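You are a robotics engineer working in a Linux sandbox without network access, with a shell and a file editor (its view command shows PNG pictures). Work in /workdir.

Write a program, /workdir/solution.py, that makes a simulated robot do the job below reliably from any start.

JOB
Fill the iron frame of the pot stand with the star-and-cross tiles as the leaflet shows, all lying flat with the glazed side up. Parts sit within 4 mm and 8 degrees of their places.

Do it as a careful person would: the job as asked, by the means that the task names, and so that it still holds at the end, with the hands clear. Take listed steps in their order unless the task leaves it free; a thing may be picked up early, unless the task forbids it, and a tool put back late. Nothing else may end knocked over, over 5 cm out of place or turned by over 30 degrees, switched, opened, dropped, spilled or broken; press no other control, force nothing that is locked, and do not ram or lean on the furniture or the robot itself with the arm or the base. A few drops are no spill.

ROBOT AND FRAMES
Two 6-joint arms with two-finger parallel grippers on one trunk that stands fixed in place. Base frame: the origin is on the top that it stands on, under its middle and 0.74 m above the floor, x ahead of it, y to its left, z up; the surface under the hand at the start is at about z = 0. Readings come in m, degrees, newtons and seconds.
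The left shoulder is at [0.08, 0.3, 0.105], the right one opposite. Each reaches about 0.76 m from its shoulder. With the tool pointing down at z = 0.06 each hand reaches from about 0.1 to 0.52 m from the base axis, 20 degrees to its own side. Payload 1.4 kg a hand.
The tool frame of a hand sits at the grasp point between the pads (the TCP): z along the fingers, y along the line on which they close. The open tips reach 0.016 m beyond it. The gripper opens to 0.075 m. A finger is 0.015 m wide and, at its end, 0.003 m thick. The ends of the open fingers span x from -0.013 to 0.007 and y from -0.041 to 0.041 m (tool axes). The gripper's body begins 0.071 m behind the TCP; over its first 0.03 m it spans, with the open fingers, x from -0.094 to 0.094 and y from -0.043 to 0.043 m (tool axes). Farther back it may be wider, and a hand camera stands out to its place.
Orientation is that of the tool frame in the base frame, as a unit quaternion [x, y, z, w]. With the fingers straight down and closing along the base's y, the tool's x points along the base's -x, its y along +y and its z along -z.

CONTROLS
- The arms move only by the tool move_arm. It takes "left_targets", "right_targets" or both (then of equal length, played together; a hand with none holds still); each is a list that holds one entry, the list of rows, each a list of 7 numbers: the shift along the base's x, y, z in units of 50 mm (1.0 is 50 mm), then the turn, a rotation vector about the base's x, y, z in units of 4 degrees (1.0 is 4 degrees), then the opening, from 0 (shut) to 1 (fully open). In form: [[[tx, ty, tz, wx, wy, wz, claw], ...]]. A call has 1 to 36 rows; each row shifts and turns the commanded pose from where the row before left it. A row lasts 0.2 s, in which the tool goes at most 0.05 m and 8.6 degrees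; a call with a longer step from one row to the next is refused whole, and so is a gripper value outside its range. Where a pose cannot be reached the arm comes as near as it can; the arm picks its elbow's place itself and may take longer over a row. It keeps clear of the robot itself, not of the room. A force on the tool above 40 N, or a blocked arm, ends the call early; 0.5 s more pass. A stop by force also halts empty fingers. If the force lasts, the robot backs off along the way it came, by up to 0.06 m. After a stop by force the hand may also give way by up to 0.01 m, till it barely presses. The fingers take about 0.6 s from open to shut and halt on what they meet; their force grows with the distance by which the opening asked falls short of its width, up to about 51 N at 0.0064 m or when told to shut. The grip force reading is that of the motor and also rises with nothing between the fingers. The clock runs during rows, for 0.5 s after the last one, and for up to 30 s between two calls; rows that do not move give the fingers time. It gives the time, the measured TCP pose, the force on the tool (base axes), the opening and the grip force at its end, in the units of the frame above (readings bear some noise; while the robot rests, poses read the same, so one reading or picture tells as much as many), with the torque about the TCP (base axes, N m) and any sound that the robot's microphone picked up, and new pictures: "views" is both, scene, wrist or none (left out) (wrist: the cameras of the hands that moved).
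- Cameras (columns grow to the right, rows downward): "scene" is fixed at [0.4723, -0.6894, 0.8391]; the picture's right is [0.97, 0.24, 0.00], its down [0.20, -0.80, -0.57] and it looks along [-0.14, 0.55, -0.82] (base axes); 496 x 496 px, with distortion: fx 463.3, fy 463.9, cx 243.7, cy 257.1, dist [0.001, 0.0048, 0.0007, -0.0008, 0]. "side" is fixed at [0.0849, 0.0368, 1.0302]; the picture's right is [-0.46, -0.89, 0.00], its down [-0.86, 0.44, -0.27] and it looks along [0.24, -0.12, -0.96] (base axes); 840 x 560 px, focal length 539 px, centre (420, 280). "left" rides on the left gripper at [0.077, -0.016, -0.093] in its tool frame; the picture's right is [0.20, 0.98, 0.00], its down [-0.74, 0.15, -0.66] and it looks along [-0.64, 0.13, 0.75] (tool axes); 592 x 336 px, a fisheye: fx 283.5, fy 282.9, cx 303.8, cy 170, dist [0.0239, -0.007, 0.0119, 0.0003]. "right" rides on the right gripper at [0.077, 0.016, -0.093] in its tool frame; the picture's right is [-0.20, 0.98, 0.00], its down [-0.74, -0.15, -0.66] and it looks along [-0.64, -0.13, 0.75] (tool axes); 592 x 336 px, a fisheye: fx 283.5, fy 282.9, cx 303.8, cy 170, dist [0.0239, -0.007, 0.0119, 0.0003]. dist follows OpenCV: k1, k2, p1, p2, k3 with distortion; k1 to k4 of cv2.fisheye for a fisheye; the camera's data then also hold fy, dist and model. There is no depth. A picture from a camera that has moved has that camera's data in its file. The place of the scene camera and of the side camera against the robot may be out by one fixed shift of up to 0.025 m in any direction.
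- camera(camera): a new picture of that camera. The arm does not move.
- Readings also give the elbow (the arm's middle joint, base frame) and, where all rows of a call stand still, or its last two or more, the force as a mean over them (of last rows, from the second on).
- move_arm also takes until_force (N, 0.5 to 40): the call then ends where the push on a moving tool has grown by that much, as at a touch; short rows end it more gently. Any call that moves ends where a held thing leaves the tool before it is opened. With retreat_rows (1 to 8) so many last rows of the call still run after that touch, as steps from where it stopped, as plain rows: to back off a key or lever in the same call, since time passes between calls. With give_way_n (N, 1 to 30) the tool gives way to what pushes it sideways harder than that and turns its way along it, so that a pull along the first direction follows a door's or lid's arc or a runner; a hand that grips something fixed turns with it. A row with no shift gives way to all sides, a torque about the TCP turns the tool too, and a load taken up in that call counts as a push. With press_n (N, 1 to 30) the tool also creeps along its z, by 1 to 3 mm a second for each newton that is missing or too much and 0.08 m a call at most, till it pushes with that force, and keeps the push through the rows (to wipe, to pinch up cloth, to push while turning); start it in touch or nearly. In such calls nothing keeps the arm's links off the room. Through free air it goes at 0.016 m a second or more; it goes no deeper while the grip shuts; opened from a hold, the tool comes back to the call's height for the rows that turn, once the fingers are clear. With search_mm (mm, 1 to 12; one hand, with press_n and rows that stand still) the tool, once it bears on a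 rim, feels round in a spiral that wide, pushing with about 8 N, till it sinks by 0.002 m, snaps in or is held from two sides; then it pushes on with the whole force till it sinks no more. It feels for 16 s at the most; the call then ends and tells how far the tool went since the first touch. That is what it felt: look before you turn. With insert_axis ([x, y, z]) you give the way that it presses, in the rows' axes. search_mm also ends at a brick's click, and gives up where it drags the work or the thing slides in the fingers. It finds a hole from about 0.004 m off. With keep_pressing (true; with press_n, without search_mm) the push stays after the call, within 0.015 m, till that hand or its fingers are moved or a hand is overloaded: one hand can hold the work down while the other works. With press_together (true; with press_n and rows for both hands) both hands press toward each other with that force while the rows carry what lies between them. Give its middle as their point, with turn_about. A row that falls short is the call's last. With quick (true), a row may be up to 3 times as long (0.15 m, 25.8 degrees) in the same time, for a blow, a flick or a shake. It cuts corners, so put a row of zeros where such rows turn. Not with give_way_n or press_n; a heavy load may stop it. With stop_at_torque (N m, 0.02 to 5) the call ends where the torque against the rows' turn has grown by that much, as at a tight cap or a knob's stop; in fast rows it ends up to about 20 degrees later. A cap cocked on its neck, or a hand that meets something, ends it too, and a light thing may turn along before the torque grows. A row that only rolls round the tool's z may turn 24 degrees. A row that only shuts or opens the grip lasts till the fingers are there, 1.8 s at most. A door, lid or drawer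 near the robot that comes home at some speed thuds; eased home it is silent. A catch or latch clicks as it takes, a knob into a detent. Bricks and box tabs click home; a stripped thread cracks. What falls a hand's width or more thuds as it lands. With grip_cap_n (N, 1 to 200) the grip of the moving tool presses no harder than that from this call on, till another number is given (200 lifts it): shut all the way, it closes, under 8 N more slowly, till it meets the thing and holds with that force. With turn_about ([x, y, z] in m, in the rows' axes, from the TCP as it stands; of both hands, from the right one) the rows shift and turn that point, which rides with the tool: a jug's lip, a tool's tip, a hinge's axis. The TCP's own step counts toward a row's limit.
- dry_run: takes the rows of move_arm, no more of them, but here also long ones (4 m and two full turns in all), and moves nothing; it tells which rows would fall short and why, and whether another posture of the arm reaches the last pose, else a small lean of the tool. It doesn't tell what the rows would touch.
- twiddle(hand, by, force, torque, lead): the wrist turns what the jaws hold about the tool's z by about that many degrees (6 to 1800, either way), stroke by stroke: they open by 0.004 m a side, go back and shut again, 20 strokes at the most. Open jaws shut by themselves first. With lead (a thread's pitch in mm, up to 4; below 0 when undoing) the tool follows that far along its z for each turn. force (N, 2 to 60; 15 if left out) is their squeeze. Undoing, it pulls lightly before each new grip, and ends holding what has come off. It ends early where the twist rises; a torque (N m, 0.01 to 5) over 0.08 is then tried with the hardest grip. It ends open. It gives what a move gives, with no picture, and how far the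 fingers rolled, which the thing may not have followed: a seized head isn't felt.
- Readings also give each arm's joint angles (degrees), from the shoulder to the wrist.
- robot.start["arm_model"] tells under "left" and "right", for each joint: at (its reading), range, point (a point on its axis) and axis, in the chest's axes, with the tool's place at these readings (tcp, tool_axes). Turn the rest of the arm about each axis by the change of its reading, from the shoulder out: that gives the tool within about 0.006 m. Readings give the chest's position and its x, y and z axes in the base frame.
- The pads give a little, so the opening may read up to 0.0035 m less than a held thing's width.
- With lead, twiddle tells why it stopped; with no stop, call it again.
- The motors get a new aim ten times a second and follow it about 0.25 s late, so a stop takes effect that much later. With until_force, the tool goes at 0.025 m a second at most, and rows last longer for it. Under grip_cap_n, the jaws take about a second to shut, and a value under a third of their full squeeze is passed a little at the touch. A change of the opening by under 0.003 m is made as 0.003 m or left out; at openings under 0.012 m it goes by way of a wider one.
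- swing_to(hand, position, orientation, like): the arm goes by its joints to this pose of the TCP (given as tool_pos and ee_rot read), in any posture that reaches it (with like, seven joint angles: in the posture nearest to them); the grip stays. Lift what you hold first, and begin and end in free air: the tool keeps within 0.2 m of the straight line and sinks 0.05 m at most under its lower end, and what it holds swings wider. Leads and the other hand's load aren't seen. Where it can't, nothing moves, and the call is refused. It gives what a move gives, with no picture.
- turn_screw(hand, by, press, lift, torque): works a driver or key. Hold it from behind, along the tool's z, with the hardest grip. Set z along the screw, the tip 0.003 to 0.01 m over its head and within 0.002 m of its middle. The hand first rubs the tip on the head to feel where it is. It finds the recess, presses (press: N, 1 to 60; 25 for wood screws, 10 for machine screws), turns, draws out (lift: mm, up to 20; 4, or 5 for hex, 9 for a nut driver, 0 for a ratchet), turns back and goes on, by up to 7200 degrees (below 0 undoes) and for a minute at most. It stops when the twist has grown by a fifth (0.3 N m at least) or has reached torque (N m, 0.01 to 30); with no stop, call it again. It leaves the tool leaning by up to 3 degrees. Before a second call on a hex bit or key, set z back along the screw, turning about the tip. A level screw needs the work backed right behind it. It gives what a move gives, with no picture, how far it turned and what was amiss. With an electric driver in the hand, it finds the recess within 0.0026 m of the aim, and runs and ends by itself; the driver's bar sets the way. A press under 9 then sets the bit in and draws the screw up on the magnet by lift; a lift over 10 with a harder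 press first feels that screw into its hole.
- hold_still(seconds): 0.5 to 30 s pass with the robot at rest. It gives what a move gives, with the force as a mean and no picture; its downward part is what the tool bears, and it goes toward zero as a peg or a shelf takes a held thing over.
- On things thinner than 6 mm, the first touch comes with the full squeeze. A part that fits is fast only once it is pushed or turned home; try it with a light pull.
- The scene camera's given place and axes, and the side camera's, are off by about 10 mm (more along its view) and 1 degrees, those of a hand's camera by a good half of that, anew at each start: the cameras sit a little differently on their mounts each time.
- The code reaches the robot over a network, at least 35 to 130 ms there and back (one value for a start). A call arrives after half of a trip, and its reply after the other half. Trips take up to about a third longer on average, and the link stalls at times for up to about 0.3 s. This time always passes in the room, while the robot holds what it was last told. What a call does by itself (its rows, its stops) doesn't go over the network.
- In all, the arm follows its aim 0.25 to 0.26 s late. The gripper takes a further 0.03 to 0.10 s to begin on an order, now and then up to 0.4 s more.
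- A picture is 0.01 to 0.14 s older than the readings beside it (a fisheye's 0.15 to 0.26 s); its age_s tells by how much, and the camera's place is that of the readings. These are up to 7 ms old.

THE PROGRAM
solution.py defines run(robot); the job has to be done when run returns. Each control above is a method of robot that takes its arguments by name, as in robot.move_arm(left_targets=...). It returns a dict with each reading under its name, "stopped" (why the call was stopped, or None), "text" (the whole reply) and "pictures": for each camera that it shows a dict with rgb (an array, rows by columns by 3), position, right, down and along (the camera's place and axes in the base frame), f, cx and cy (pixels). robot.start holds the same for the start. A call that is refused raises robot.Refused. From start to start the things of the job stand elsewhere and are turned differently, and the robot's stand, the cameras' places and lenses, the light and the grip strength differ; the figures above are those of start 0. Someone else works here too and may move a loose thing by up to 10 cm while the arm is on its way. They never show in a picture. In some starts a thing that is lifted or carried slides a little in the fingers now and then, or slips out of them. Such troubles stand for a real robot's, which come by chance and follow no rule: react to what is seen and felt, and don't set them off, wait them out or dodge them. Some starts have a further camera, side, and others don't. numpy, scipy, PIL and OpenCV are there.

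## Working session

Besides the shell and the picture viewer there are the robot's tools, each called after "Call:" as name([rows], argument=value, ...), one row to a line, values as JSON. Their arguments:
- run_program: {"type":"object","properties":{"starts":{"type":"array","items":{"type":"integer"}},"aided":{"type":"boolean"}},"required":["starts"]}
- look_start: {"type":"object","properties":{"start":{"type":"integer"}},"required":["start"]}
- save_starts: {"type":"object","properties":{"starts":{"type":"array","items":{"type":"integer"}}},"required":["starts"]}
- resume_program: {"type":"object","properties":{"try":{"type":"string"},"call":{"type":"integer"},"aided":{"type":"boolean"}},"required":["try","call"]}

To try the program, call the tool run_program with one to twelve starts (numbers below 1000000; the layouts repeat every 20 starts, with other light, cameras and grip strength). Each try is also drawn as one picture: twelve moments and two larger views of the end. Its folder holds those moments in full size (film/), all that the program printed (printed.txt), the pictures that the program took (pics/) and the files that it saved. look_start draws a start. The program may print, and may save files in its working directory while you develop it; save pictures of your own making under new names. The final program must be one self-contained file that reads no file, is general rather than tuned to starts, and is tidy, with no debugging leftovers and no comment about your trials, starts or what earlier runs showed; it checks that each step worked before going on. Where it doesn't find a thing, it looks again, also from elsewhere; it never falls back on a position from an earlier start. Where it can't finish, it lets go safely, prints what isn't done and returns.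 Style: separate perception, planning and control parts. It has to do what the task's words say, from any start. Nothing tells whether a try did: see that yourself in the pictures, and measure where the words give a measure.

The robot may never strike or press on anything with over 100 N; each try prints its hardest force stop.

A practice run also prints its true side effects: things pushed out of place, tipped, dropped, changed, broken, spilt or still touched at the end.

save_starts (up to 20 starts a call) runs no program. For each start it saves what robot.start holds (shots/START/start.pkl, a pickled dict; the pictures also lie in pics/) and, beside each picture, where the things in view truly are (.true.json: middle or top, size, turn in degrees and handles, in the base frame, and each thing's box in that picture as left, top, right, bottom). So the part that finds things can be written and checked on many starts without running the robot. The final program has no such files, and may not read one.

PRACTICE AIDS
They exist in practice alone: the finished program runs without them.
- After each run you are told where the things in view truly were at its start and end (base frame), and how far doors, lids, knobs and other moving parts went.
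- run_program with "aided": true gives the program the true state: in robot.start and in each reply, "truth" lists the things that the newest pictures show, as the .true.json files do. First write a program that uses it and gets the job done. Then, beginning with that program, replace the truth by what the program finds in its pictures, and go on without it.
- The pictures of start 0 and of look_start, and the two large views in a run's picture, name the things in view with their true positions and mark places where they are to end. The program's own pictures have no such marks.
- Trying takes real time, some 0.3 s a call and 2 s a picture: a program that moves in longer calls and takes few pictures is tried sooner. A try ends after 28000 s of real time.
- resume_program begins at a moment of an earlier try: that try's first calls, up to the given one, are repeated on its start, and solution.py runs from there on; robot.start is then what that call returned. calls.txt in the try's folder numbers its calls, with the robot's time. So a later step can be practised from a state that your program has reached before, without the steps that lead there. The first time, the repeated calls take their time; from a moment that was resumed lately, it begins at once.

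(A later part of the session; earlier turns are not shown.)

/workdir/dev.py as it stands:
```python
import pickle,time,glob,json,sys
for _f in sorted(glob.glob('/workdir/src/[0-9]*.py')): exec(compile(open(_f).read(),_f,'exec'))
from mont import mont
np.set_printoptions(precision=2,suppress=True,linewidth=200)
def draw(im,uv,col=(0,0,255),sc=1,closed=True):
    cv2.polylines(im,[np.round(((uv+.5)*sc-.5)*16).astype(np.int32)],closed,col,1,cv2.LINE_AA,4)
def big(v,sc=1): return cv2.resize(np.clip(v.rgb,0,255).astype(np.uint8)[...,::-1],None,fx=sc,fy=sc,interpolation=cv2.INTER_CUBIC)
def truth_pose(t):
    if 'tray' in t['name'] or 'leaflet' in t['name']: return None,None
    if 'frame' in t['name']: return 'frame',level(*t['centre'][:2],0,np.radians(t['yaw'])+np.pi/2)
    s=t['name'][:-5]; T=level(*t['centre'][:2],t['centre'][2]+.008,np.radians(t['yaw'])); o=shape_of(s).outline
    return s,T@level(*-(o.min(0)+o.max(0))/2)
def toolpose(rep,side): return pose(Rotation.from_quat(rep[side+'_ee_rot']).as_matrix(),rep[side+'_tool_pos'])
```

Call:
run_program(starts=[0,4,8,9,10,11], aided=true)

```text
start 0: the program ran to its end; ended at 580 s after 366 calls; force stops 0; side effects: none; picture: runs/009_start0/film.png
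truly, at the start (base frame, m): iron tile frame middle [0.412, -0.163, 0.009], turned -106.0 degrees; teal edge tile middle [0.264, -0.394, 0.014], turned -96.0 degrees; yellow corner tile middle [0.331, -0.52, 0.014], turned -98.0 degrees; cream star tile middle [0.458, 0.184, 0.014], turned -91.0 degrees; teal edge tile middle [0.333, -0.394, 0.014], turned -89.0 degrees; yellow corner tile middle [0.404, -0.517, 0.014], turned -83.0 degrees; yellow corner tile middle [0.469, -0.522, 0.014], turned -92.0 degrees; teal edge tile middle [0.402, -0.398, 0.014], turned -94.0 degrees; blue star tile middle [0.461, 0.044, 0.014], turned -84.0 degrees; blue star tile middle [0.282, 0.18, 0.014], turned -98.0 degrees; teal edge tile middle [0.471, -0.398, 0.014], turned -87.0 degrees; cream star tile middle [0.285, 0.04, 0.014], turned -77.0 degrees; yellow corner tile middle [0.266, -0.515, 0.014], turned -88.0 degrees; teal cross tile middle [0.372, 0.112, 0.014], turned -84.0 degrees; star tile tray middle [0.372, 0.112, 0.007], turned -89.0 degrees; edge tile tray middle [0.364, -0.446, 0.007], turned -92.0 degrees
truly, at the end (base frame, m): iron tile frame middle [0.412, -0.163, 0.009], turned -106.0 degrees; teal edge tile middle [0.264, -0.394, 0.014], turned -96.0 degrees; yellow corner tile middle [0.377, -0.099, 0.015], turned -107.0 degrees; cream star tile middle [0.458, 0.184, 0.014], turned -91.0 degrees; teal edge tile middle [0.333, -0.394, 0.014], turned -89.0 degrees; yellow corner tile middle [0.479, -0.125, 0.015], turned 165.0 degrees; yellow corner tile middle [0.469, -0.522, 0.014], turned -92.0 degrees; teal edge tile middle [0.375, -0.443, 0.014], turned -90.0 degrees; blue star tile middle [0.461, 0.044, 0.014], turned -84.0 degrees; blue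 star tile middle [0.282, 0.18, 0.014], turned -98.0 degrees; teal edge tile middle [0.471, -0.398, 0.014], turned -87.0 degrees; cream star tile middle [0.285, 0.04, 0.014], turned -77.0 degrees; yellow corner tile middle [0.348, -0.201, 0.015], turned -14.0 degrees; teal cross tile middle [0.372, 0.112, 0.014], turned -84.0 degrees; edge tile tray middle [0.364, -0.446, 0.007], turned -92.0 degrees; star tile tray middle [0.372, 0.112, 0.007], turned -89.0 degrees
122 Setback: the fingers do not get to the yellow corner tile.
137 Setback: the yellow corner tile is not where it was.
170 Setback: the fingers do not get to the yellow corner tile.
196 Setback: the yellow corner tile is not where it was.
225 Setback: the yellow corner tile is not where it was.
246 Setback: the yellow corner tile is not where it was.
365 Cannot go on: there is no way to move the yellow corner tile.
366 Not done: 1 of 4 yellow corner tiles.
366 Not done: 4 of 4 teal edge tiles.
366 Not done: 2 of 2 blue star tiles.
366 Not done: 2 of 2 cream star tiles.
366 Not done: 1 of 1 teal cross tiles.
366 calls 366 time 579.5

start 4: the program ran to its end; ended at 1942 s after 1156 calls; force stops 0; side effects: none; picture: runs/009_start4/film.png
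truly, at the start (base frame, m): iron tile frame middle [0.419, -0.142, 0.009], turned -81.0 degrees; teal edge tile middle [0.257, -0.345, 0.014], turned -96.0 degrees; yellow corner tile middle [0.323, -0.471, 0.014], turned -98.0 degrees; cream star tile middle [0.438, 0.2, 0.014], turned -99.0 degrees; teal edge tile middle [0.326, -0.346, 0.014], turned -89.0 degrees; yellow corner tile middle [0.395, -0.469, 0.014], turned -83.0 degrees; yellow corner tile middle [0.461, -0.475, 0.014], turned -92.0 degrees; teal edge tile middle [0.395, -0.35, 0.014], turned -94.0 degrees; blue star tile middle [0.422, 0.061, 0.014], turned -92.0 degrees; blue star tile middle [0.263, 0.221, 0.014], turned -106.0 degrees; teal edge tile middle [0.464, -0.35, 0.014], turned -87.0 degrees; cream star tile middle [0.247, 0.082, 0.014], turned -85.0 degrees; yellow corner tile middle [0.258, -0.465, 0.014], turned -88.0 degrees; teal cross tile middle [0.342, 0.141, 0.014], turned -92.0 degrees; star tile tray middle [0.342, 0.141, 0.007], turned -97.0 degrees; edge tile tray middle [0.357, -0.398, 0.007], turned -92.0 degrees
truly, at the end (base frame, m): iron tile frame middle [0.42, -0.142, 0.009], turned -81.0 degrees; teal edge tile middle [0.366, -0.153, 0.015], turned -81.0 degrees; yellow corner tile middle [0.465, -0.079, 0.015], turned -171.0 degrees; cream star tile middle [0.45, -0.1, 0.015], turned 99.0 degrees; teal edge tile middle [0.413, -0.088, 0.015], turned -171.0 degrees; yellow corner tile middle [0.357, -0.097, 0.015], turned -78.0 degrees; yellow corner tile middle [0.483, -0.185, 0.015], turned 100.0 degrees; teal edge tile middle [0.429, -0.195, 0.015], turned 11.0 degrees; blue star tile middle [0.461, -0.171, 0.015], turned -124.0 degrees; blue star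 tile middle [0.379, -0.111, 0.015], turned 54.0 degrees; teal edge tile middle [0.474, -0.133, 0.015], turned 99.0 degrees; cream star tile middle [0.39, -0.185, 0.015], turned 54.0 degrees; yellow corner tile middle [0.374, -0.205, 0.015], turned 9.0 degrees; teal cross tile middle [0.42, -0.143, 0.015], turned 10.0 degrees; edge tile tray middle [0.357, -0.398, 0.007], turned -92.0 degrees; star tile tray middle [0.342, 0.141, 0.007], turned -97.0 degrees
249 Setback: the teal edge tile is not where it was.
635 Setback: the fingers do not get to the teal cross tile.
768 Setback: the fingers do not get down beside the yellow corner tile.
800 Setback: the fingers do not get down beside the yellow corner tile.
849 Setback: the fingers do not get to the yellow corner tile.
882 Setback: the fingers do not get down beside the yellow corner tile.
929 Setback: the fingers do not get to the yellow corner tile.
962 Setback: the fingers do not get down beside the yellow corner tile.
995 Setback: the fingers do not get down beside the yellow corner tile.
1046 Setback: the fingers do not get to the yellow corner tile.
1066 Setback: the yellow corner tile is not where it was.
1119 Setback: the fingers do not get to the blue star tile.
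1153 Setback: the fingers do not get down beside the blue star tile.
1156 Not done: 1 of 2 blue star tiles.
1156 calls 1156 time 1942.2

start 8: the program ran to its end; ended at 1607 s after 771 calls; force stops 0; side effects: none; picture: runs/009_start8/film.png
truly, at the start (base frame, m): iron tile frame middle [0.42, -0.218, 0.009], turned -75.0 degrees; teal edge tile middle [0.273, -0.451, 0.014], turned -94.0 degrees; yellow corner tile middle [0.344, -0.574, 0.014], turned -96.0 degrees; cream star tile middle [0.423, 0.115, 0.014], turned -98.0 degrees; teal edge tile middle [0.342, -0.449, 0.014], turned -87.0 degrees; yellow corner tile middle [0.416, -0.57, 0.014], turned -81.0 degrees; yellow corner tile middle [0.482, -0.573, 0.014], turned -90.0 degrees; teal edge tile middle [0.411, -0.451, 0.014], turned -92.0 degrees; blue star tile middle [0.408, -0.024, 0.014], turned -91.0 degrees; blue star tile middle [0.248, 0.134, 0.014], turned -105.0 degrees; teal edge tile middle [0.48, -0.448, 0.014], turned -85.0 degrees; cream star tile middle [0.233, -0.005, 0.014], turned -84.0 degrees; yellow corner tile middle [0.279, -0.571, 0.014], turned -86.0 degrees; teal cross tile middle [0.328, 0.055, 0.014], turned -91.0 degrees; edge tile tray middle [0.375, -0.5, 0.007], turned -90.0 degrees; star tile tray middle [0.328, 0.055, 0.007], turned -96.0 degrees
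truly, at the end (base frame, m): iron tile frame middle [0.42, -0.218, 0.009], turned -75.0 degrees; teal edge tile middle [0.367, -0.234, 0.015], turned -75.0 degrees; yellow corner tile middle [0.459, -0.151, 0.015], turned -165.0 degrees; cream star tile middle [0.396, -0.263, 0.015], turned 14.0 degrees; teal edge tile middle [0.435, -0.271, 0.015], turned 15.0 degrees; yellow corner tile middle [0.487, -0.257, 0.015], turned 105.0 degrees; yellow corner tile middle [0.38, -0.286, 0.015], turned 15.0 degrees; teal edge tile middle [0.406, -0.166, 0.015], turned -165.0 degrees; blue star tile middle [0.463, -0.243, 0.015], turned -164.0 degrees; blue star tile middle [0.377, -0.195, 0.015], turned 151.0 degrees; teal edge tile middle [0.473, -0.203, 0.015], turned 105.0 degrees; cream star tile middle [0.446, -0.173, 0.015], turned 16.0 degrees; yellow corner tile middle [0.353, -0.181, 0.015], turned -76.0 degrees; teal cross tile middle [0.328, 0.055, 0.014], turned -91.0 degrees; edge tile tray middle [0.375, -0.5, 0.007], turned -90.0 degrees; star tile tray middle [0.328, 0.055, 0.007], turned -96.0 degrees
391 Setback: the teal edge tile is not where it was.
503 Setback: the blue star tile is not where it was.
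696 Setback: the yellow corner tile is not where it was.
770 Cannot go on: a yellow corner tile is nowhere to be seen.
771 Not done: 1 of 4 yellow corner tiles.
771 Not done: 1 of 1 teal cross tiles.
771 calls 771 time 1606.5

start 9: the program ran to its end; ended at 1563 s after 1026 calls; force stops 0; side effects: none; picture: runs/009_start9/film.png
truly, at the start (base frame, m): iron tile frame middle [0.42, -0.263, 0.009], turned -90.0 degrees; teal edge tile middle [0.273, -0.451, 0.014], turned -94.0 degrees; yellow corner tile middle [0.344, -0.574, 0.014], turned -96.0 degrees; cream star tile middle [0.439, 0.096, 0.014], turned -100.0 degrees; teal edge tile middle [0.342, -0.449, 0.014], turned -87.0 degrees; yellow corner tile middle [0.416, -0.57, 0.014], turned -81.0 degrees; yellow corner tile middle [0.482, -0.573, 0.014], turned -90.0 degrees; teal edge tile middle [0.411, -0.451, 0.014], turned -92.0 degrees; blue star tile middle [0.419, -0.043, 0.014], turned -93.0 degrees; blue star tile middle [0.264, 0.121, 0.014], turned -107.0 degrees; teal edge tile middle [0.48, -0.448, 0.014], turned -85.0 degrees; cream star tile middle [0.245, -0.018, 0.014], turned -86.0 degrees; yellow corner tile middle [0.279, -0.571, 0.014], turned -86.0 degrees; teal cross tile middle [0.342, 0.039, 0.014], turned -93.0 degrees; edge tile tray middle [0.375, -0.5, 0.007], turned -90.0 degrees; star tile tray middle [0.342, 0.039, 0.007], turned -98.0 degrees
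truly, at the end (base frame, m): iron tile frame middle [0.42, -0.263, 0.009], turned -90.0 degrees; teal edge tile middle [0.418, -0.318, 0.015], turned 1.0 degrees; yellow corner tile middle [0.474, -0.208, 0.015], turned -176.0 degrees; cream star tile middle [0.439, 0.096, 0.014], turned -100.0 degrees; teal edge tile middle [0.419, -0.209, 0.015], turned -180.0 degrees; yellow corner tile middle [0.364, -0.209, 0.015], turned -90.0 degrees; yellow corner tile middle [0.367, -0.319, 0.015], turned -1.0 degrees; teal edge tile middle [0.473, -0.257, 0.015], turned 92.0 degrees; blue star tile middle [0.455, -0.293, 0.015], turned -132.0 degrees; blue star tile middle [0.264, 0.121, 0.014], turned -107.0 degrees; teal edge tile middle [0.367, -0.262, 0.015], turned -87.0 degrees; cream star tile middle [0.245, -0.018, 0.014], turned -86.0 degrees; yellow corner tile middle [0.475, -0.316, 0.015], turned 90.0 degrees; teal cross tile middle [0.342, 0.039, 0.014], turned -93.0 degrees; edge tile tray middle [0.375, -0.5, 0.007], turned -90.0 degrees; star tile tray middle [0.342, 0.039, 0.007], turned -98.0 degrees
463 Setback: the fingers do not get down beside the teal edge tile.
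508 Setback: the fingers do not get to the teal edge tile.
584 Setback: the fingers do not get to the teal edge tile.
614 Setback: the fingers do not get down beside the teal edge tile.
663 Setback: the fingers do not get to the teal edge tile.
716 Setback: the fingers do not get to the teal edge tile.
765 Setback: the fingers do not get to the teal edge tile.
793 Setback: the fingers do not get down beside the teal edge tile.
826 Setback: the fingers do not get down beside the teal edge tile.
873 Setback: the fingers do not get to the teal edge tile.
920 Setback: the fingers do not get to the teal edge tile.
967 Setback: the fingers do not get to the teal edge tile.
1023 Setback: the fingers do not get to the teal edge tile.
1026 Not done: 2 of 4 teal edge tiles.
1026 Not done: 2 of 2 blue star tiles.
1026 Not done: 2 of 2 cream star tiles.
1026 Not done: 1 of 1 teal cross tiles.
1026 calls 1026 time 1563.1

start 10: the program ran to its end; ended at 1652 s after 1196 calls; force stops 0; side effects: none; picture: runs/009_start10/film.png
truly, at the start (base frame, m): iron tile frame middle [0.416, -0.144, 0.009], turned -78.0 degrees; teal edge tile middle [0.266, -0.349, 0.014], turned -100.0 degrees; yellow corner tile middle [0.324, -0.479, 0.014], turned -102.0 degrees; cream star tile middle [0.411, 0.212, 0.014], turned -85.0 degrees; teal edge tile middle [0.335, -0.354, 0.014], turned -93.0 degrees; yellow corner tile middle [0.397, -0.481, 0.014], turned -87.0 degrees; yellow corner tile middle [0.461, -0.491, 0.014], turned -96.0 degrees; teal edge tile middle [0.403, -0.362, 0.014], turned -98.0 degrees; blue star tile middle [0.43, 0.073, 0.014], turned -78.0 degrees; blue star tile middle [0.237, 0.189, 0.014], turned -92.0 degrees; teal edge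 tile middle [0.472, -0.367, 0.014], turned -91.0 degrees; cream star tile middle [0.255, 0.05, 0.014], turned -71.0 degrees; yellow corner tile middle [0.26, -0.469, 0.014], turned -92.0 degrees; teal cross tile middle [0.333, 0.131, 0.014], turned -78.0 degrees; star tile tray middle [0.333, 0.131, 0.007], turned -83.0 degrees; edge tile tray middle [0.363, -0.408, 0.007], turned -96.0 degrees
truly, at the end (base frame, m): iron tile frame middle [0.416, -0.143, 0.009], turned -78.0 degrees; teal edge tile middle [0.413, -0.088, 0.015], turned -168.0 degrees; yellow corner tile middle [0.35, -0.101, 0.015], turned -78.0 degrees; cream star tile middle [0.411, 0.212, 0.014], turned -85.0 degrees; teal edge tile middle [0.362, -0.156, 0.015], turned -78.0 degrees; yellow corner tile middle [0.459, -0.079, 0.024], turned -168.0 degrees; yellow corner tile middle [0.48, -0.185, 0.015], turned 102.0 degrees; teal edge tile middle [0.429, -0.194, 0.015], turned 10.0 degrees; blue star tile middle [0.46, -0.171, 0.015], turned -80.0 degrees; blue star tile middle [0.373, -0.117, 0.015], turned -34.0 degrees; teal edge tile middle [0.469, -0.132, 0.015], turned 102.0 degrees; cream star tile middle [0.255, 0.05, 0.014], turned -71.0 degrees; yellow corner tile middle [0.373, -0.208, 0.015], turned 12.0 degrees; teal cross tile middle [0.333, 0.131, 0.014], turned -78.0 degrees; edge tile tray middle [0.363, -0.408, 0.007], turned -96.0 degrees; star tile tray middle [0.333, 0.131, 0.007], turned -83.0 degrees
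78 Setback: the fingers do not get to the yellow corner tile.
330 Setback: the teal edge tile is not where it was.
462 Setback: the fingers do not get down beside the blue star tile.
738 Setback: the yellow corner tile does not go into its place.
772 Setback: the yellow corner tile does not go into its place.
804 Setback: the yellow corner tile does not go into its place.
843 Setback: the fingers do not get to the yellow corner tile.
909 Setback: the yellow corner tile does not go into its place.
954 Setback: the yellow corner tile does not go into its place.
997 Setback: the yellow corner tile does not go into its place.
1106 Setback: the yellow corner tile does not go into its place.
1147 Setback: the yellow corner tile does not go into its place.
1189 Setback: the yellow corner tile does not go into its place.
1196 Not done: 1 of 4 yellow corner tiles.
1196 Not done: 2 of 4 teal edge tiles.
1196 Not done: 2 of 2 cream star tiles.
1196 Not done: 1 of 1 teal cross tiles.
1196 calls 1196 time 1652.0

start 11: the program ran to its end; ended at 1413 s after 932 calls; force stops 0; side effects: none; picture: runs/009_start11/film.png
truly, at the start (base frame, m): iron tile frame middle [0.318, -0.193, 0.009], turned -85.0 degrees; teal edge tile middle [0.214, -0.453, 0.014], turned -96.0 degrees; yellow corner tile middle [0.281, -0.579, 0.014], turned -98.0 degrees; cream star tile middle [0.4, 0.136, 0.014], turned -96.0 degrees; teal edge tile middle [0.283, -0.453, 0.014], turned -89.0 degrees; yellow corner tile middle [0.353, -0.577, 0.014], turned -83.0 degrees; yellow corner tile middle [0.419, -0.582, 0.014], turned -92.0 degrees; teal edge tile middle [0.352, -0.457, 0.014], turned -94.0 degrees; blue star tile middle [0.391, -0.004, 0.014], turned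 -89.0 degrees; blue star tile middle [0.224, 0.147, 0.014], turned -103.0 degrees; teal edge tile middle [0.421, -0.458, 0.014], turned -87.0 degrees; cream star tile middle [0.215, 0.007, 0.014], turned -82.0 degrees; yellow corner tile middle [0.216, -0.573, 0.014], turned -88.0 degrees; teal cross tile middle [0.307, 0.071, 0.014], turned -89.0 degrees; edge tile tray middle [0.315, -0.506, 0.007], turned -92.0 degrees; star tile tray middle [0.307, 0.071, 0.007], turned -94.0 degrees
truly, at the end (base frame, m): iron tile frame middle [0.318, -0.193, 0.009], turned -85.0 degrees; teal edge tile middle [0.264, -0.198, 0.015], turned -86.0 degrees; yellow corner tile middle [0.259, -0.145, 0.015], turned -85.0 degrees; cream star tile middle [0.4, 0.136, 0.014], turned -96.0 degrees; teal edge tile middle [0.323, -0.247, 0.015], turned 5.0 degrees; yellow corner tile middle [0.378, -0.243, 0.015], turned 95.0 degrees; yellow corner tile middle [0.27, -0.252, 0.015], turned 3.0 degrees; teal edge tile middle [0.316, -0.139, 0.015], turned -174.0 degrees; blue star tile middle [0.357, -0.224, 0.015], turned 138.0 degrees; blue star tile middle [0.28, -0.161, 0.015], turned -175.0 degrees; teal edge tile middle [0.373, -0.188, 0.015], turned 95.0 degrees; cream star tile middle [0.215, 0.007, 0.014], turned -82.0 degrees; yellow corner tile middle [0.368, -0.135, 0.015], turned -174.0 degrees; teal cross tile middle [0.307, 0.071, 0.014], turned -89.0 degrees; edge tile tray middle [0.315, -0.506, 0.007], turned -92.0 degrees; pot stand leaflet middle [0.597, -0.22, 0.133], turned -90.0 degrees
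473 Setback: the fingers do not get down beside the teal edge tile.
572 Setback: the fingers do not get to the blue star tile.
603 Setback: the fingers do not get down beside the blue star tile.
627 Setback: the fingers do not get down beside the blue star tile.
672 Setback: the fingers do not get to the blue star tile.
702 Setback: the fingers do not get down beside the blue star tile.
731 Setback: the fingers do not get down beside the blue star tile.
757 Setback: the fingers do not get down beside the blue star tile.
785 Setback: the fingers do not get down beside the blue star tile.
819 Setback: the fingers do not get down beside the blue star tile.
851 Setback: the fingers do not get down beside the blue star tile.
898 Setback: the fingers do not get to the blue star tile.
929 Setback: the fingers do not get down beside the blue star tile.
932 Not done: 1 of 2 blue star tiles.
932 Not done: 2 of 2 cream star tiles.
932 Not done: 1 of 1 teal cross tiles.
932 calls 932 time 1413.3
```

```bash
cd /workdir && python rep.py 009 -r | grep -v "Setback\|Not done"; python ev.py 009_start0 95 260 1 | cut -c1-150 | head -90
```

```text
009_start0 579s 366 ok2 worst [321.9 166.    0. ] {'search': 4, 'correct': 3} slips ['75:yco(2mm,7)', '304:yco(16mm,21)']
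     4.0/4 4.0/4 4.0/4 4.0/5
     365 Cannot go on: there is no way to move the yellow corner tile.
009_start10 1652s 1196 ok8 worst [313.5   7.   50. ] {'search': 1, 'set_down': 2, 'correct': 10} slips ['34:yco(2mm,2)', '140:yco(2mm,5)', '808:yco(3mm,5)']
     4.0/4 4.0/5 4.0/4 4.0/5 4.0/5 4.0/4 3.8/5 4.0/4 4.0/4 3.4/6 0.7/7 1.3/4 3.4/4 0.5/6 3.6/9 3.7/10 3.6/4 3.6/10
009_start11 1413s 932 ok10 worst [293.6  11.    0. ] {'correct': 5} slips []
     4.0/4 4.0/4 4.0/4 4.0/6 4.0/5 3.9/4 4.0/4 3.9/5 0.3/9 0.9/5 0.8/4
009_start4 1942s 1156 ok13 worst [2.6 3.  0. ] {'search': 2, 'set_down': 1, 'correct': 8} slips []
     4.0/4 4.0/4 4.0/5 4.0/5 3.5/4 4.0/4 3.6/4 3.5/4 -0.4/6 0.9/7 0.8/11 0.8/18 -0.4/7 -0.5/13
009_start8 1606s 771 ok12 worst [288.4  16.    0. ] {'search': 3, 'set_down': 1, 'correct': 3} slips []
     4.0/6 4.0/4 4.0/4 4.0/4 4.0/4 4.0/5 4.0/4 4.0/4 4.0/5 4.0/4 1.1/9 -0.7/8 -0.4/6 -0.4/14 0.1/4
     770 Cannot go on: a yellow corner tile is nowhere to be seen.
009_start9 1563s 1026 ok7 worst [367.9  17.    0. ] {'correct': 6} slips ['208:yco(2mm,3)']
     4.0/4 4.0/5 4.0/4 4.0/4 4.0/4 3.6/5 3.7/4 4.0/4 3.6/4 0.6/5 3.6/4
97   see r [ 465.6 -225.7   63.3] err [ 1.  -0.3  1.7] frame0.77/0.9 yco0.96/1.0 yco0.82/1.0 
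97 180s == correct 
99   see r [ 463.9 -223.1   65.8] err [ 1.4 -0.4  1.7] frame0.77/0.9 yco0.97/1.0 yco0.83/1.0 
99 182s == pick  right yellow corner lean0 cost2.5
101   see r [ 463.5 -222.    65.9] err [ 1.6 -0.4  1.7] frame0.78/0.9 yco0.82/1.0 yco0.96/1.0 
102    settle True [ 0.2  0.4 -1.  -0.1  0.2  0.2]
103   see r [ 465.3 -218.5   46.4] err [ 2.1 -0.4  1.9] frame0.78/0.9 yco0.86/1.0 yco0.95/1.0 
106    settle True [-0.1  0.1 -1.3 -0.   0.1  0. ]
109    settle False [-1.4 -1.4 -0.7  1.4  0.5  0.2]
110   see r [ 465.5 -218.3   36. ] err [ 2.4 -0.3  1.9] frame0.74/0.8 yco0.88/1.0 yco0.93/1.0 
113    settle False [-1.5 -2.4 -2.1  1.4  0.6 -0. ]
114   see r [ 465.9 -219.5   36. ] err [ 2.  -0.3  2. ] frame0.72/0.8 yco0.89/1.0 yco0.93/1.0 
117    settle False [-1.5 -3.3 -1.7  0.9  0.5 -0.3]
118   see r [ 466.2 -220.    36. ] err [ 1.7 -0.3  2. ] frame0.74/0.8 yco0.90/1.0 yco0.93/1.0 
121    settle False [-0.2 -3.7 -1.7  1.   0.4 -0.2]
122   see r [ 465.6 -219.6   35.8] err [ 1.4 -0.2  2.1] frame0.73/0.8 yco0.90/1.0 yco0.93/1.0 
122 207s == PRINT Setback: the fingers do not get to the yellow corner tile.
122 207s == regroup 
123 209s == pick  right yellow corner lean0 cost3.0
126   see r [ 442.2 -229.7   59.6] err [ 1.  -0.7  2.3] frame0.96/0.5 yco0.80/1.0 
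129    settle True [ 0.1 -0.3 -0.   0.1  0.2 -0. ]
130   see r [ 435.8 -229.3   47.9] err [ 0.9 -0.7  2.1] frame0.97/0.5 yco0.73/1.0 
133    settle True [ 0.5  0.1  0.5  0.2 -0.2 -0.2]
136    settle False [ 2.7 -0.2 -0.5  0.6  0.2  0.1]
137   see r [ 436.5 -231.3   35.8] err [ 1.3 -0.6  2.3] frame0.97/0.5 
137 227s == PRINT Setback: the yellow corner tile is not where it was.
137 227s == regroup 
138 228s == search  
141   search r [ 443.7 -230.7  123.7] err [ 0.5 -0.8  2.1] frame0.90/0.6 ted0.94/1.0 yco0.91/1.0 
141 232s == pick  right yellow corner lean0 cost1.7
143   see r [ 462.1 -222.7   66.4] err [ 2.1 -0.5  1.8] frame0.78/0.9 yco0.83/1.0 yco0.96/1.0 
144    settle True [ 0.7  0.  -0.6 -0.  -0.1  0.4]
145   see r [ 464.3 -219.5   46.2] err [ 2.1 -0.3  1.8] frame0.77/0.9 yco0.87/1.0 yco0.96/1.0 
150    settle True [ 0.1  0.2 -0.  -0.   0.2 -0.2]
154    settle False [ 0.1  0.2 -2.4  0.1  0.3  0. ]
157    settle False [ 0.1 -0.5 -2.3  0.3  0.3 -0.2]
158   see r [ 464.1 -220.3   35.9] err [ 2.5 -0.2  2. ] frame0.72/0.7 yco0.92/1.0 yco0.90/0.9 
161    settle False [-0.   0.2 -4.   0.7  0.2  0.2]
162   see r [ 464.4 -220.7   35.9] err [ 2.5 -0.2  2.1] frame0.72/0.7 yco0.90/1.0 yco0.91/0.9 
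165    settle False [ 0.2 -0.3 -3.5  0.8  0.1 -0. ]
166   see r [ 464.5 -220.9   35.7] err [ 2.5 -0.2  2.1] frame0.69/0.7 yco0.90/1.0 yco0.91/0.9 
169    settle False [ 0.5 -0.  -3.6  1.4  0.3  0.1]
170   see r [ 464.3 -221.2   35.4] err [ 2.6 -0.3  2.2] frame0.73/0.7 yco0.89/1.0 yco0.90/0.9 
170 268s == PRINT Setback: the fingers do not get to the yellow corner tile.
170 268s == regroup 
171 270s == correct 
174   see r [ 346.8 -210.3   62.1] err [ 0.8 -0.9  2.1] frame0.89/0.8 yco0.91/1.0 yco0.94/1.0 
174 275s == plan_relay    right yellow corner lean16 cost3.5
176   plan_relay r [ 295.2 -483.4  125.8] err [0.4 0.1 1.5] yco0.94/1.0 ted0.97/0.9 
179   plan_relay r [ 214.5 -438.3  127. ] err [1.8 0.2 1.8] ted0.96/1.0 ted0.97/1.0 yco0.95/1.0 
180 287s == pick  right yellow corner lean16 cost3.5
182   see r [ 439.3 -229.6   58.5] err [-0.3 -0.4  2.1] frame0.97/0.5 yco0.86/1.0 
184    settle True [ 0.5 -0.2  0.4 -0.3 -0.3 -0.2]
185   see r [ 436.2 -227.4   44.4] err [-1.2 -0.7  2.2] frame0.96/0.6 yco0.89/1.0 
187    settle True [-0.4 -0.2 -0.6 -0.1 -0.5  0. ]
188    settle True [ 0.8  0.6 -0.7  0.1 -0.3  0.1]
191    settle True [-0.4 -0.4  0.2  0.2  0.6 -0.2]
192   see r [ 438.4 -227.2   34.1] err [-0.6 -0.7  2.2] frame0.91/0.5 yco0.73/0.6 
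195    settle False [-0.8  0.4 -1.4  2.2  3.  -0.5]
196   see r [ 434.4 -225.9   41.1] err [-0.2 -0.7  2.3] frame0.96/0.5 
196 309s == PRINT Setback: the yellow corner tile is not where it was.
196 309s == regroup 
197 310s == search  
200   search r [ 441.9 -226.2  125.5] err [ 1.3 -0.7  2. ] frame0.89/0.6 ted0.93/1.0 yco0.90/1.0 
200 314s == pick  right yellow corner lean16 cost2.4
202   see r [ 463.4 -224.6   67.8] err [ 0.6 -0.4  2.2] frame0.67/0.8 yco0.94/1.0 yco0.96/1.0 
203    settle True [ 0.7  0.8 -0.7 -0.1  0.2 -0. ]
204   see r [ 465.5 -225.6   45.3] err [ 0.3 -0.2  2.3] frame0.68/0.9 yco0.96/1.0 yco0.95/1.0 
209    settle True [-0.3  0.5  0.2 -0.3 -0.6 -0. ]
213    settle False [ 0.6 -0.2 -2.4  0.1 -0.1 -0.1]
216    settle False [ 0.1 -0.3 -2.1  0.5 -0.1 -0.1]
217   see r [ 465.  -225.1   37.4] err [ 1.3 -0.   2.2] frame0.58/0.8 yco0.96/1.0 yco0.84/0.9 
220    settle False [ 1.1  0.4 -4.6  0.   0.   0.2]
221   see r [ 464.7 -223.7   37.4] err [ 1.5 -0.2  2.2] frame0.59/0.8 yco0.96/1.0 yco0.84/0.9 
224    settle False [ 1.1  1.1 -5.1  0.1 -0.   0.1]
225   see r [ 464.6 -222.7   37.2] err [ 1.3 -0.3  2.3] frame0.56/0.8 yco0.96/1.0 
225 348s == PRINT Setback: the yellow corner tile is not where it was.
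225 348s == regroup 
226 350s == search  
229   search r [ 462.4 -223.5  123.4] err [ 1.1 -0.6  2. ] frame0.92/0.5 ted0.95/1.0 yco0.91/1.0 
229 355s == pick  right yellow corner lean0 cost2.8
231   see r [ 465.7 -217.6   62.2] err [-0.6 -0.7  2.9] frame0.87/0.6 yco0.95/1.0 yco0.90/1.0 
234    settle True [-0.9  0.  -0.9 -0.2  0.5  0.3]
235   see r [ 467.1 -218.2   46. ] err [-1.5 -0.7  3. ] frame0.86/0.6 yco0.95/1.0 yco0.88/1.0 
236    settle True [ 0.1  0.2  0.4 -0.3  0.3  0. ]
237   see r [ 465.5 -217.9   46. ] err [-1.3 -0.8  3. ] frame0.87/0.6 yco0.95/1.0 yco0.86/1.0 
240    settle True [ 0.1  0.2  0.4  0.  -0.2 -0.4]
242    settle True [ 1.3  0.6 -1.7  0.4 -0.4 -0.4]
245    settle False [ 0.7  0.  -1.4  0.2 -0.3  0. ]
246   see r [ 464.6 -219.2   35.6] err [ 0.1 -0.5  3.1] frame0.85/0.6 yco0.95/1.0 
```

```bash
cd /workdir && python ev.py 009_start0 60 97 1 | cut -c1-170; python t16.py 009_start0 91 92 97 99; python ev.py 009_start0 pic 71,75,80,85,89,92,97,110,137 3 1
```

```text
60   see r [ 388.4 -530.    65.6] err [ 3.6 -0.3  2. ] yco0.90/1.0 yco0.96/1.0 
62    settle True [-0.3  0.   0.3  0.4  0.1  0. ]
63   see r [ 388.6 -533.    43. ] err [3.2 0.  2.3] yco0.86/1.0 yco0.95/1.0 
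66    settle True [-0.4  0.3  0.1  0.2  0.4 -0.2]
69    settle True [-0.7 -0.3  0.3 -0.9  0.1 -0. ]
70   see r [ 389.2 -528.6   30.6] err [ 2.6 -0.1  2.1] yco0.86/0.9 yco0.95/1.0 
73   pick r [ 388.8 -527.7   59. ] err [2.8 0.1 2.3] yco0.96/1.0 yco*0.93/0.5 load [19.1 -6.   9.3] w8.4
73 149s == lay 
75   see_frame r [ 459.3 -222.6   57.2] err [ 0.6 -0.6  2.3] frame0.69/0.7 yco0.92/1.0 yco*0.95/0.5 load [20.4 -5.6  7.5] w8.4
77    settle True [ 0.1  0.4 -0.2  0.1 -0.5  0.2]
78   see_frame r [ 462.3 -220.1   49.8] err [ 1.6 -0.4  1.8] frame0.71/0.7 yco0.85/1.0 yco*0.94/0.5 load [20.7 -5.6  7. ] w8.4
81    settle False [ 1.4  0.5  0.8  0.2 -0.5  0.3]
82    settle True [ 0.1 -0.4 -0.8 -0.  -0.3  0.3]
84    settle True [ 0.2  0.2  0.9  0.1 -0.2 -0.2]
85   see_frame r [ 460.5 -220.5   39.7] err [ 1.  -0.4  1.9] frame0.71/0.7 yco0.90/1.0 yco*0.95/0.5 load [21.  -5.5  6.6] w8.4
88    settle True [ 0.6  0.3  0.4 -0.2 -0.1 -0.1]
91    settle False [ 0.2 -1.1 -1.   0.2 -0.2  0.3]
92   lay r [ 466.1 -225.9   37.4] err [ 1.5 -0.3  2. ] frame0.69/0.7 yco0.92/1.0 yco*0.95/0.5 load [20.9 -5.5  6.7] w8.4
92 174s == let_go 
97   see r [ 465.6 -225.7   63.3] err [ 1.  -0.3  1.7] frame0.77/0.9 yco0.96/1.0 yco0.82/1.0 
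97 180s == correct 
85 yco[-1,-1] 2.2 -1.1 1.5(3.6 0.0 2)
92 yco[-1,-1] 2.4 -1.0 1.5(3.6 0.0 2)
97 yco[-1,-1] 2.1 -1.1 1.6(3.6 0.0 2) | yco[1,-1] -1.2 5.7 -1.4(-0.6 7.3 -2)
99 yco[-1,-1] 2.4 -1.0 1.6(3.6 0.0 2) | yco[1,-1] -1.2 6.0 -2.1(-0.6 7.3 -2)
```

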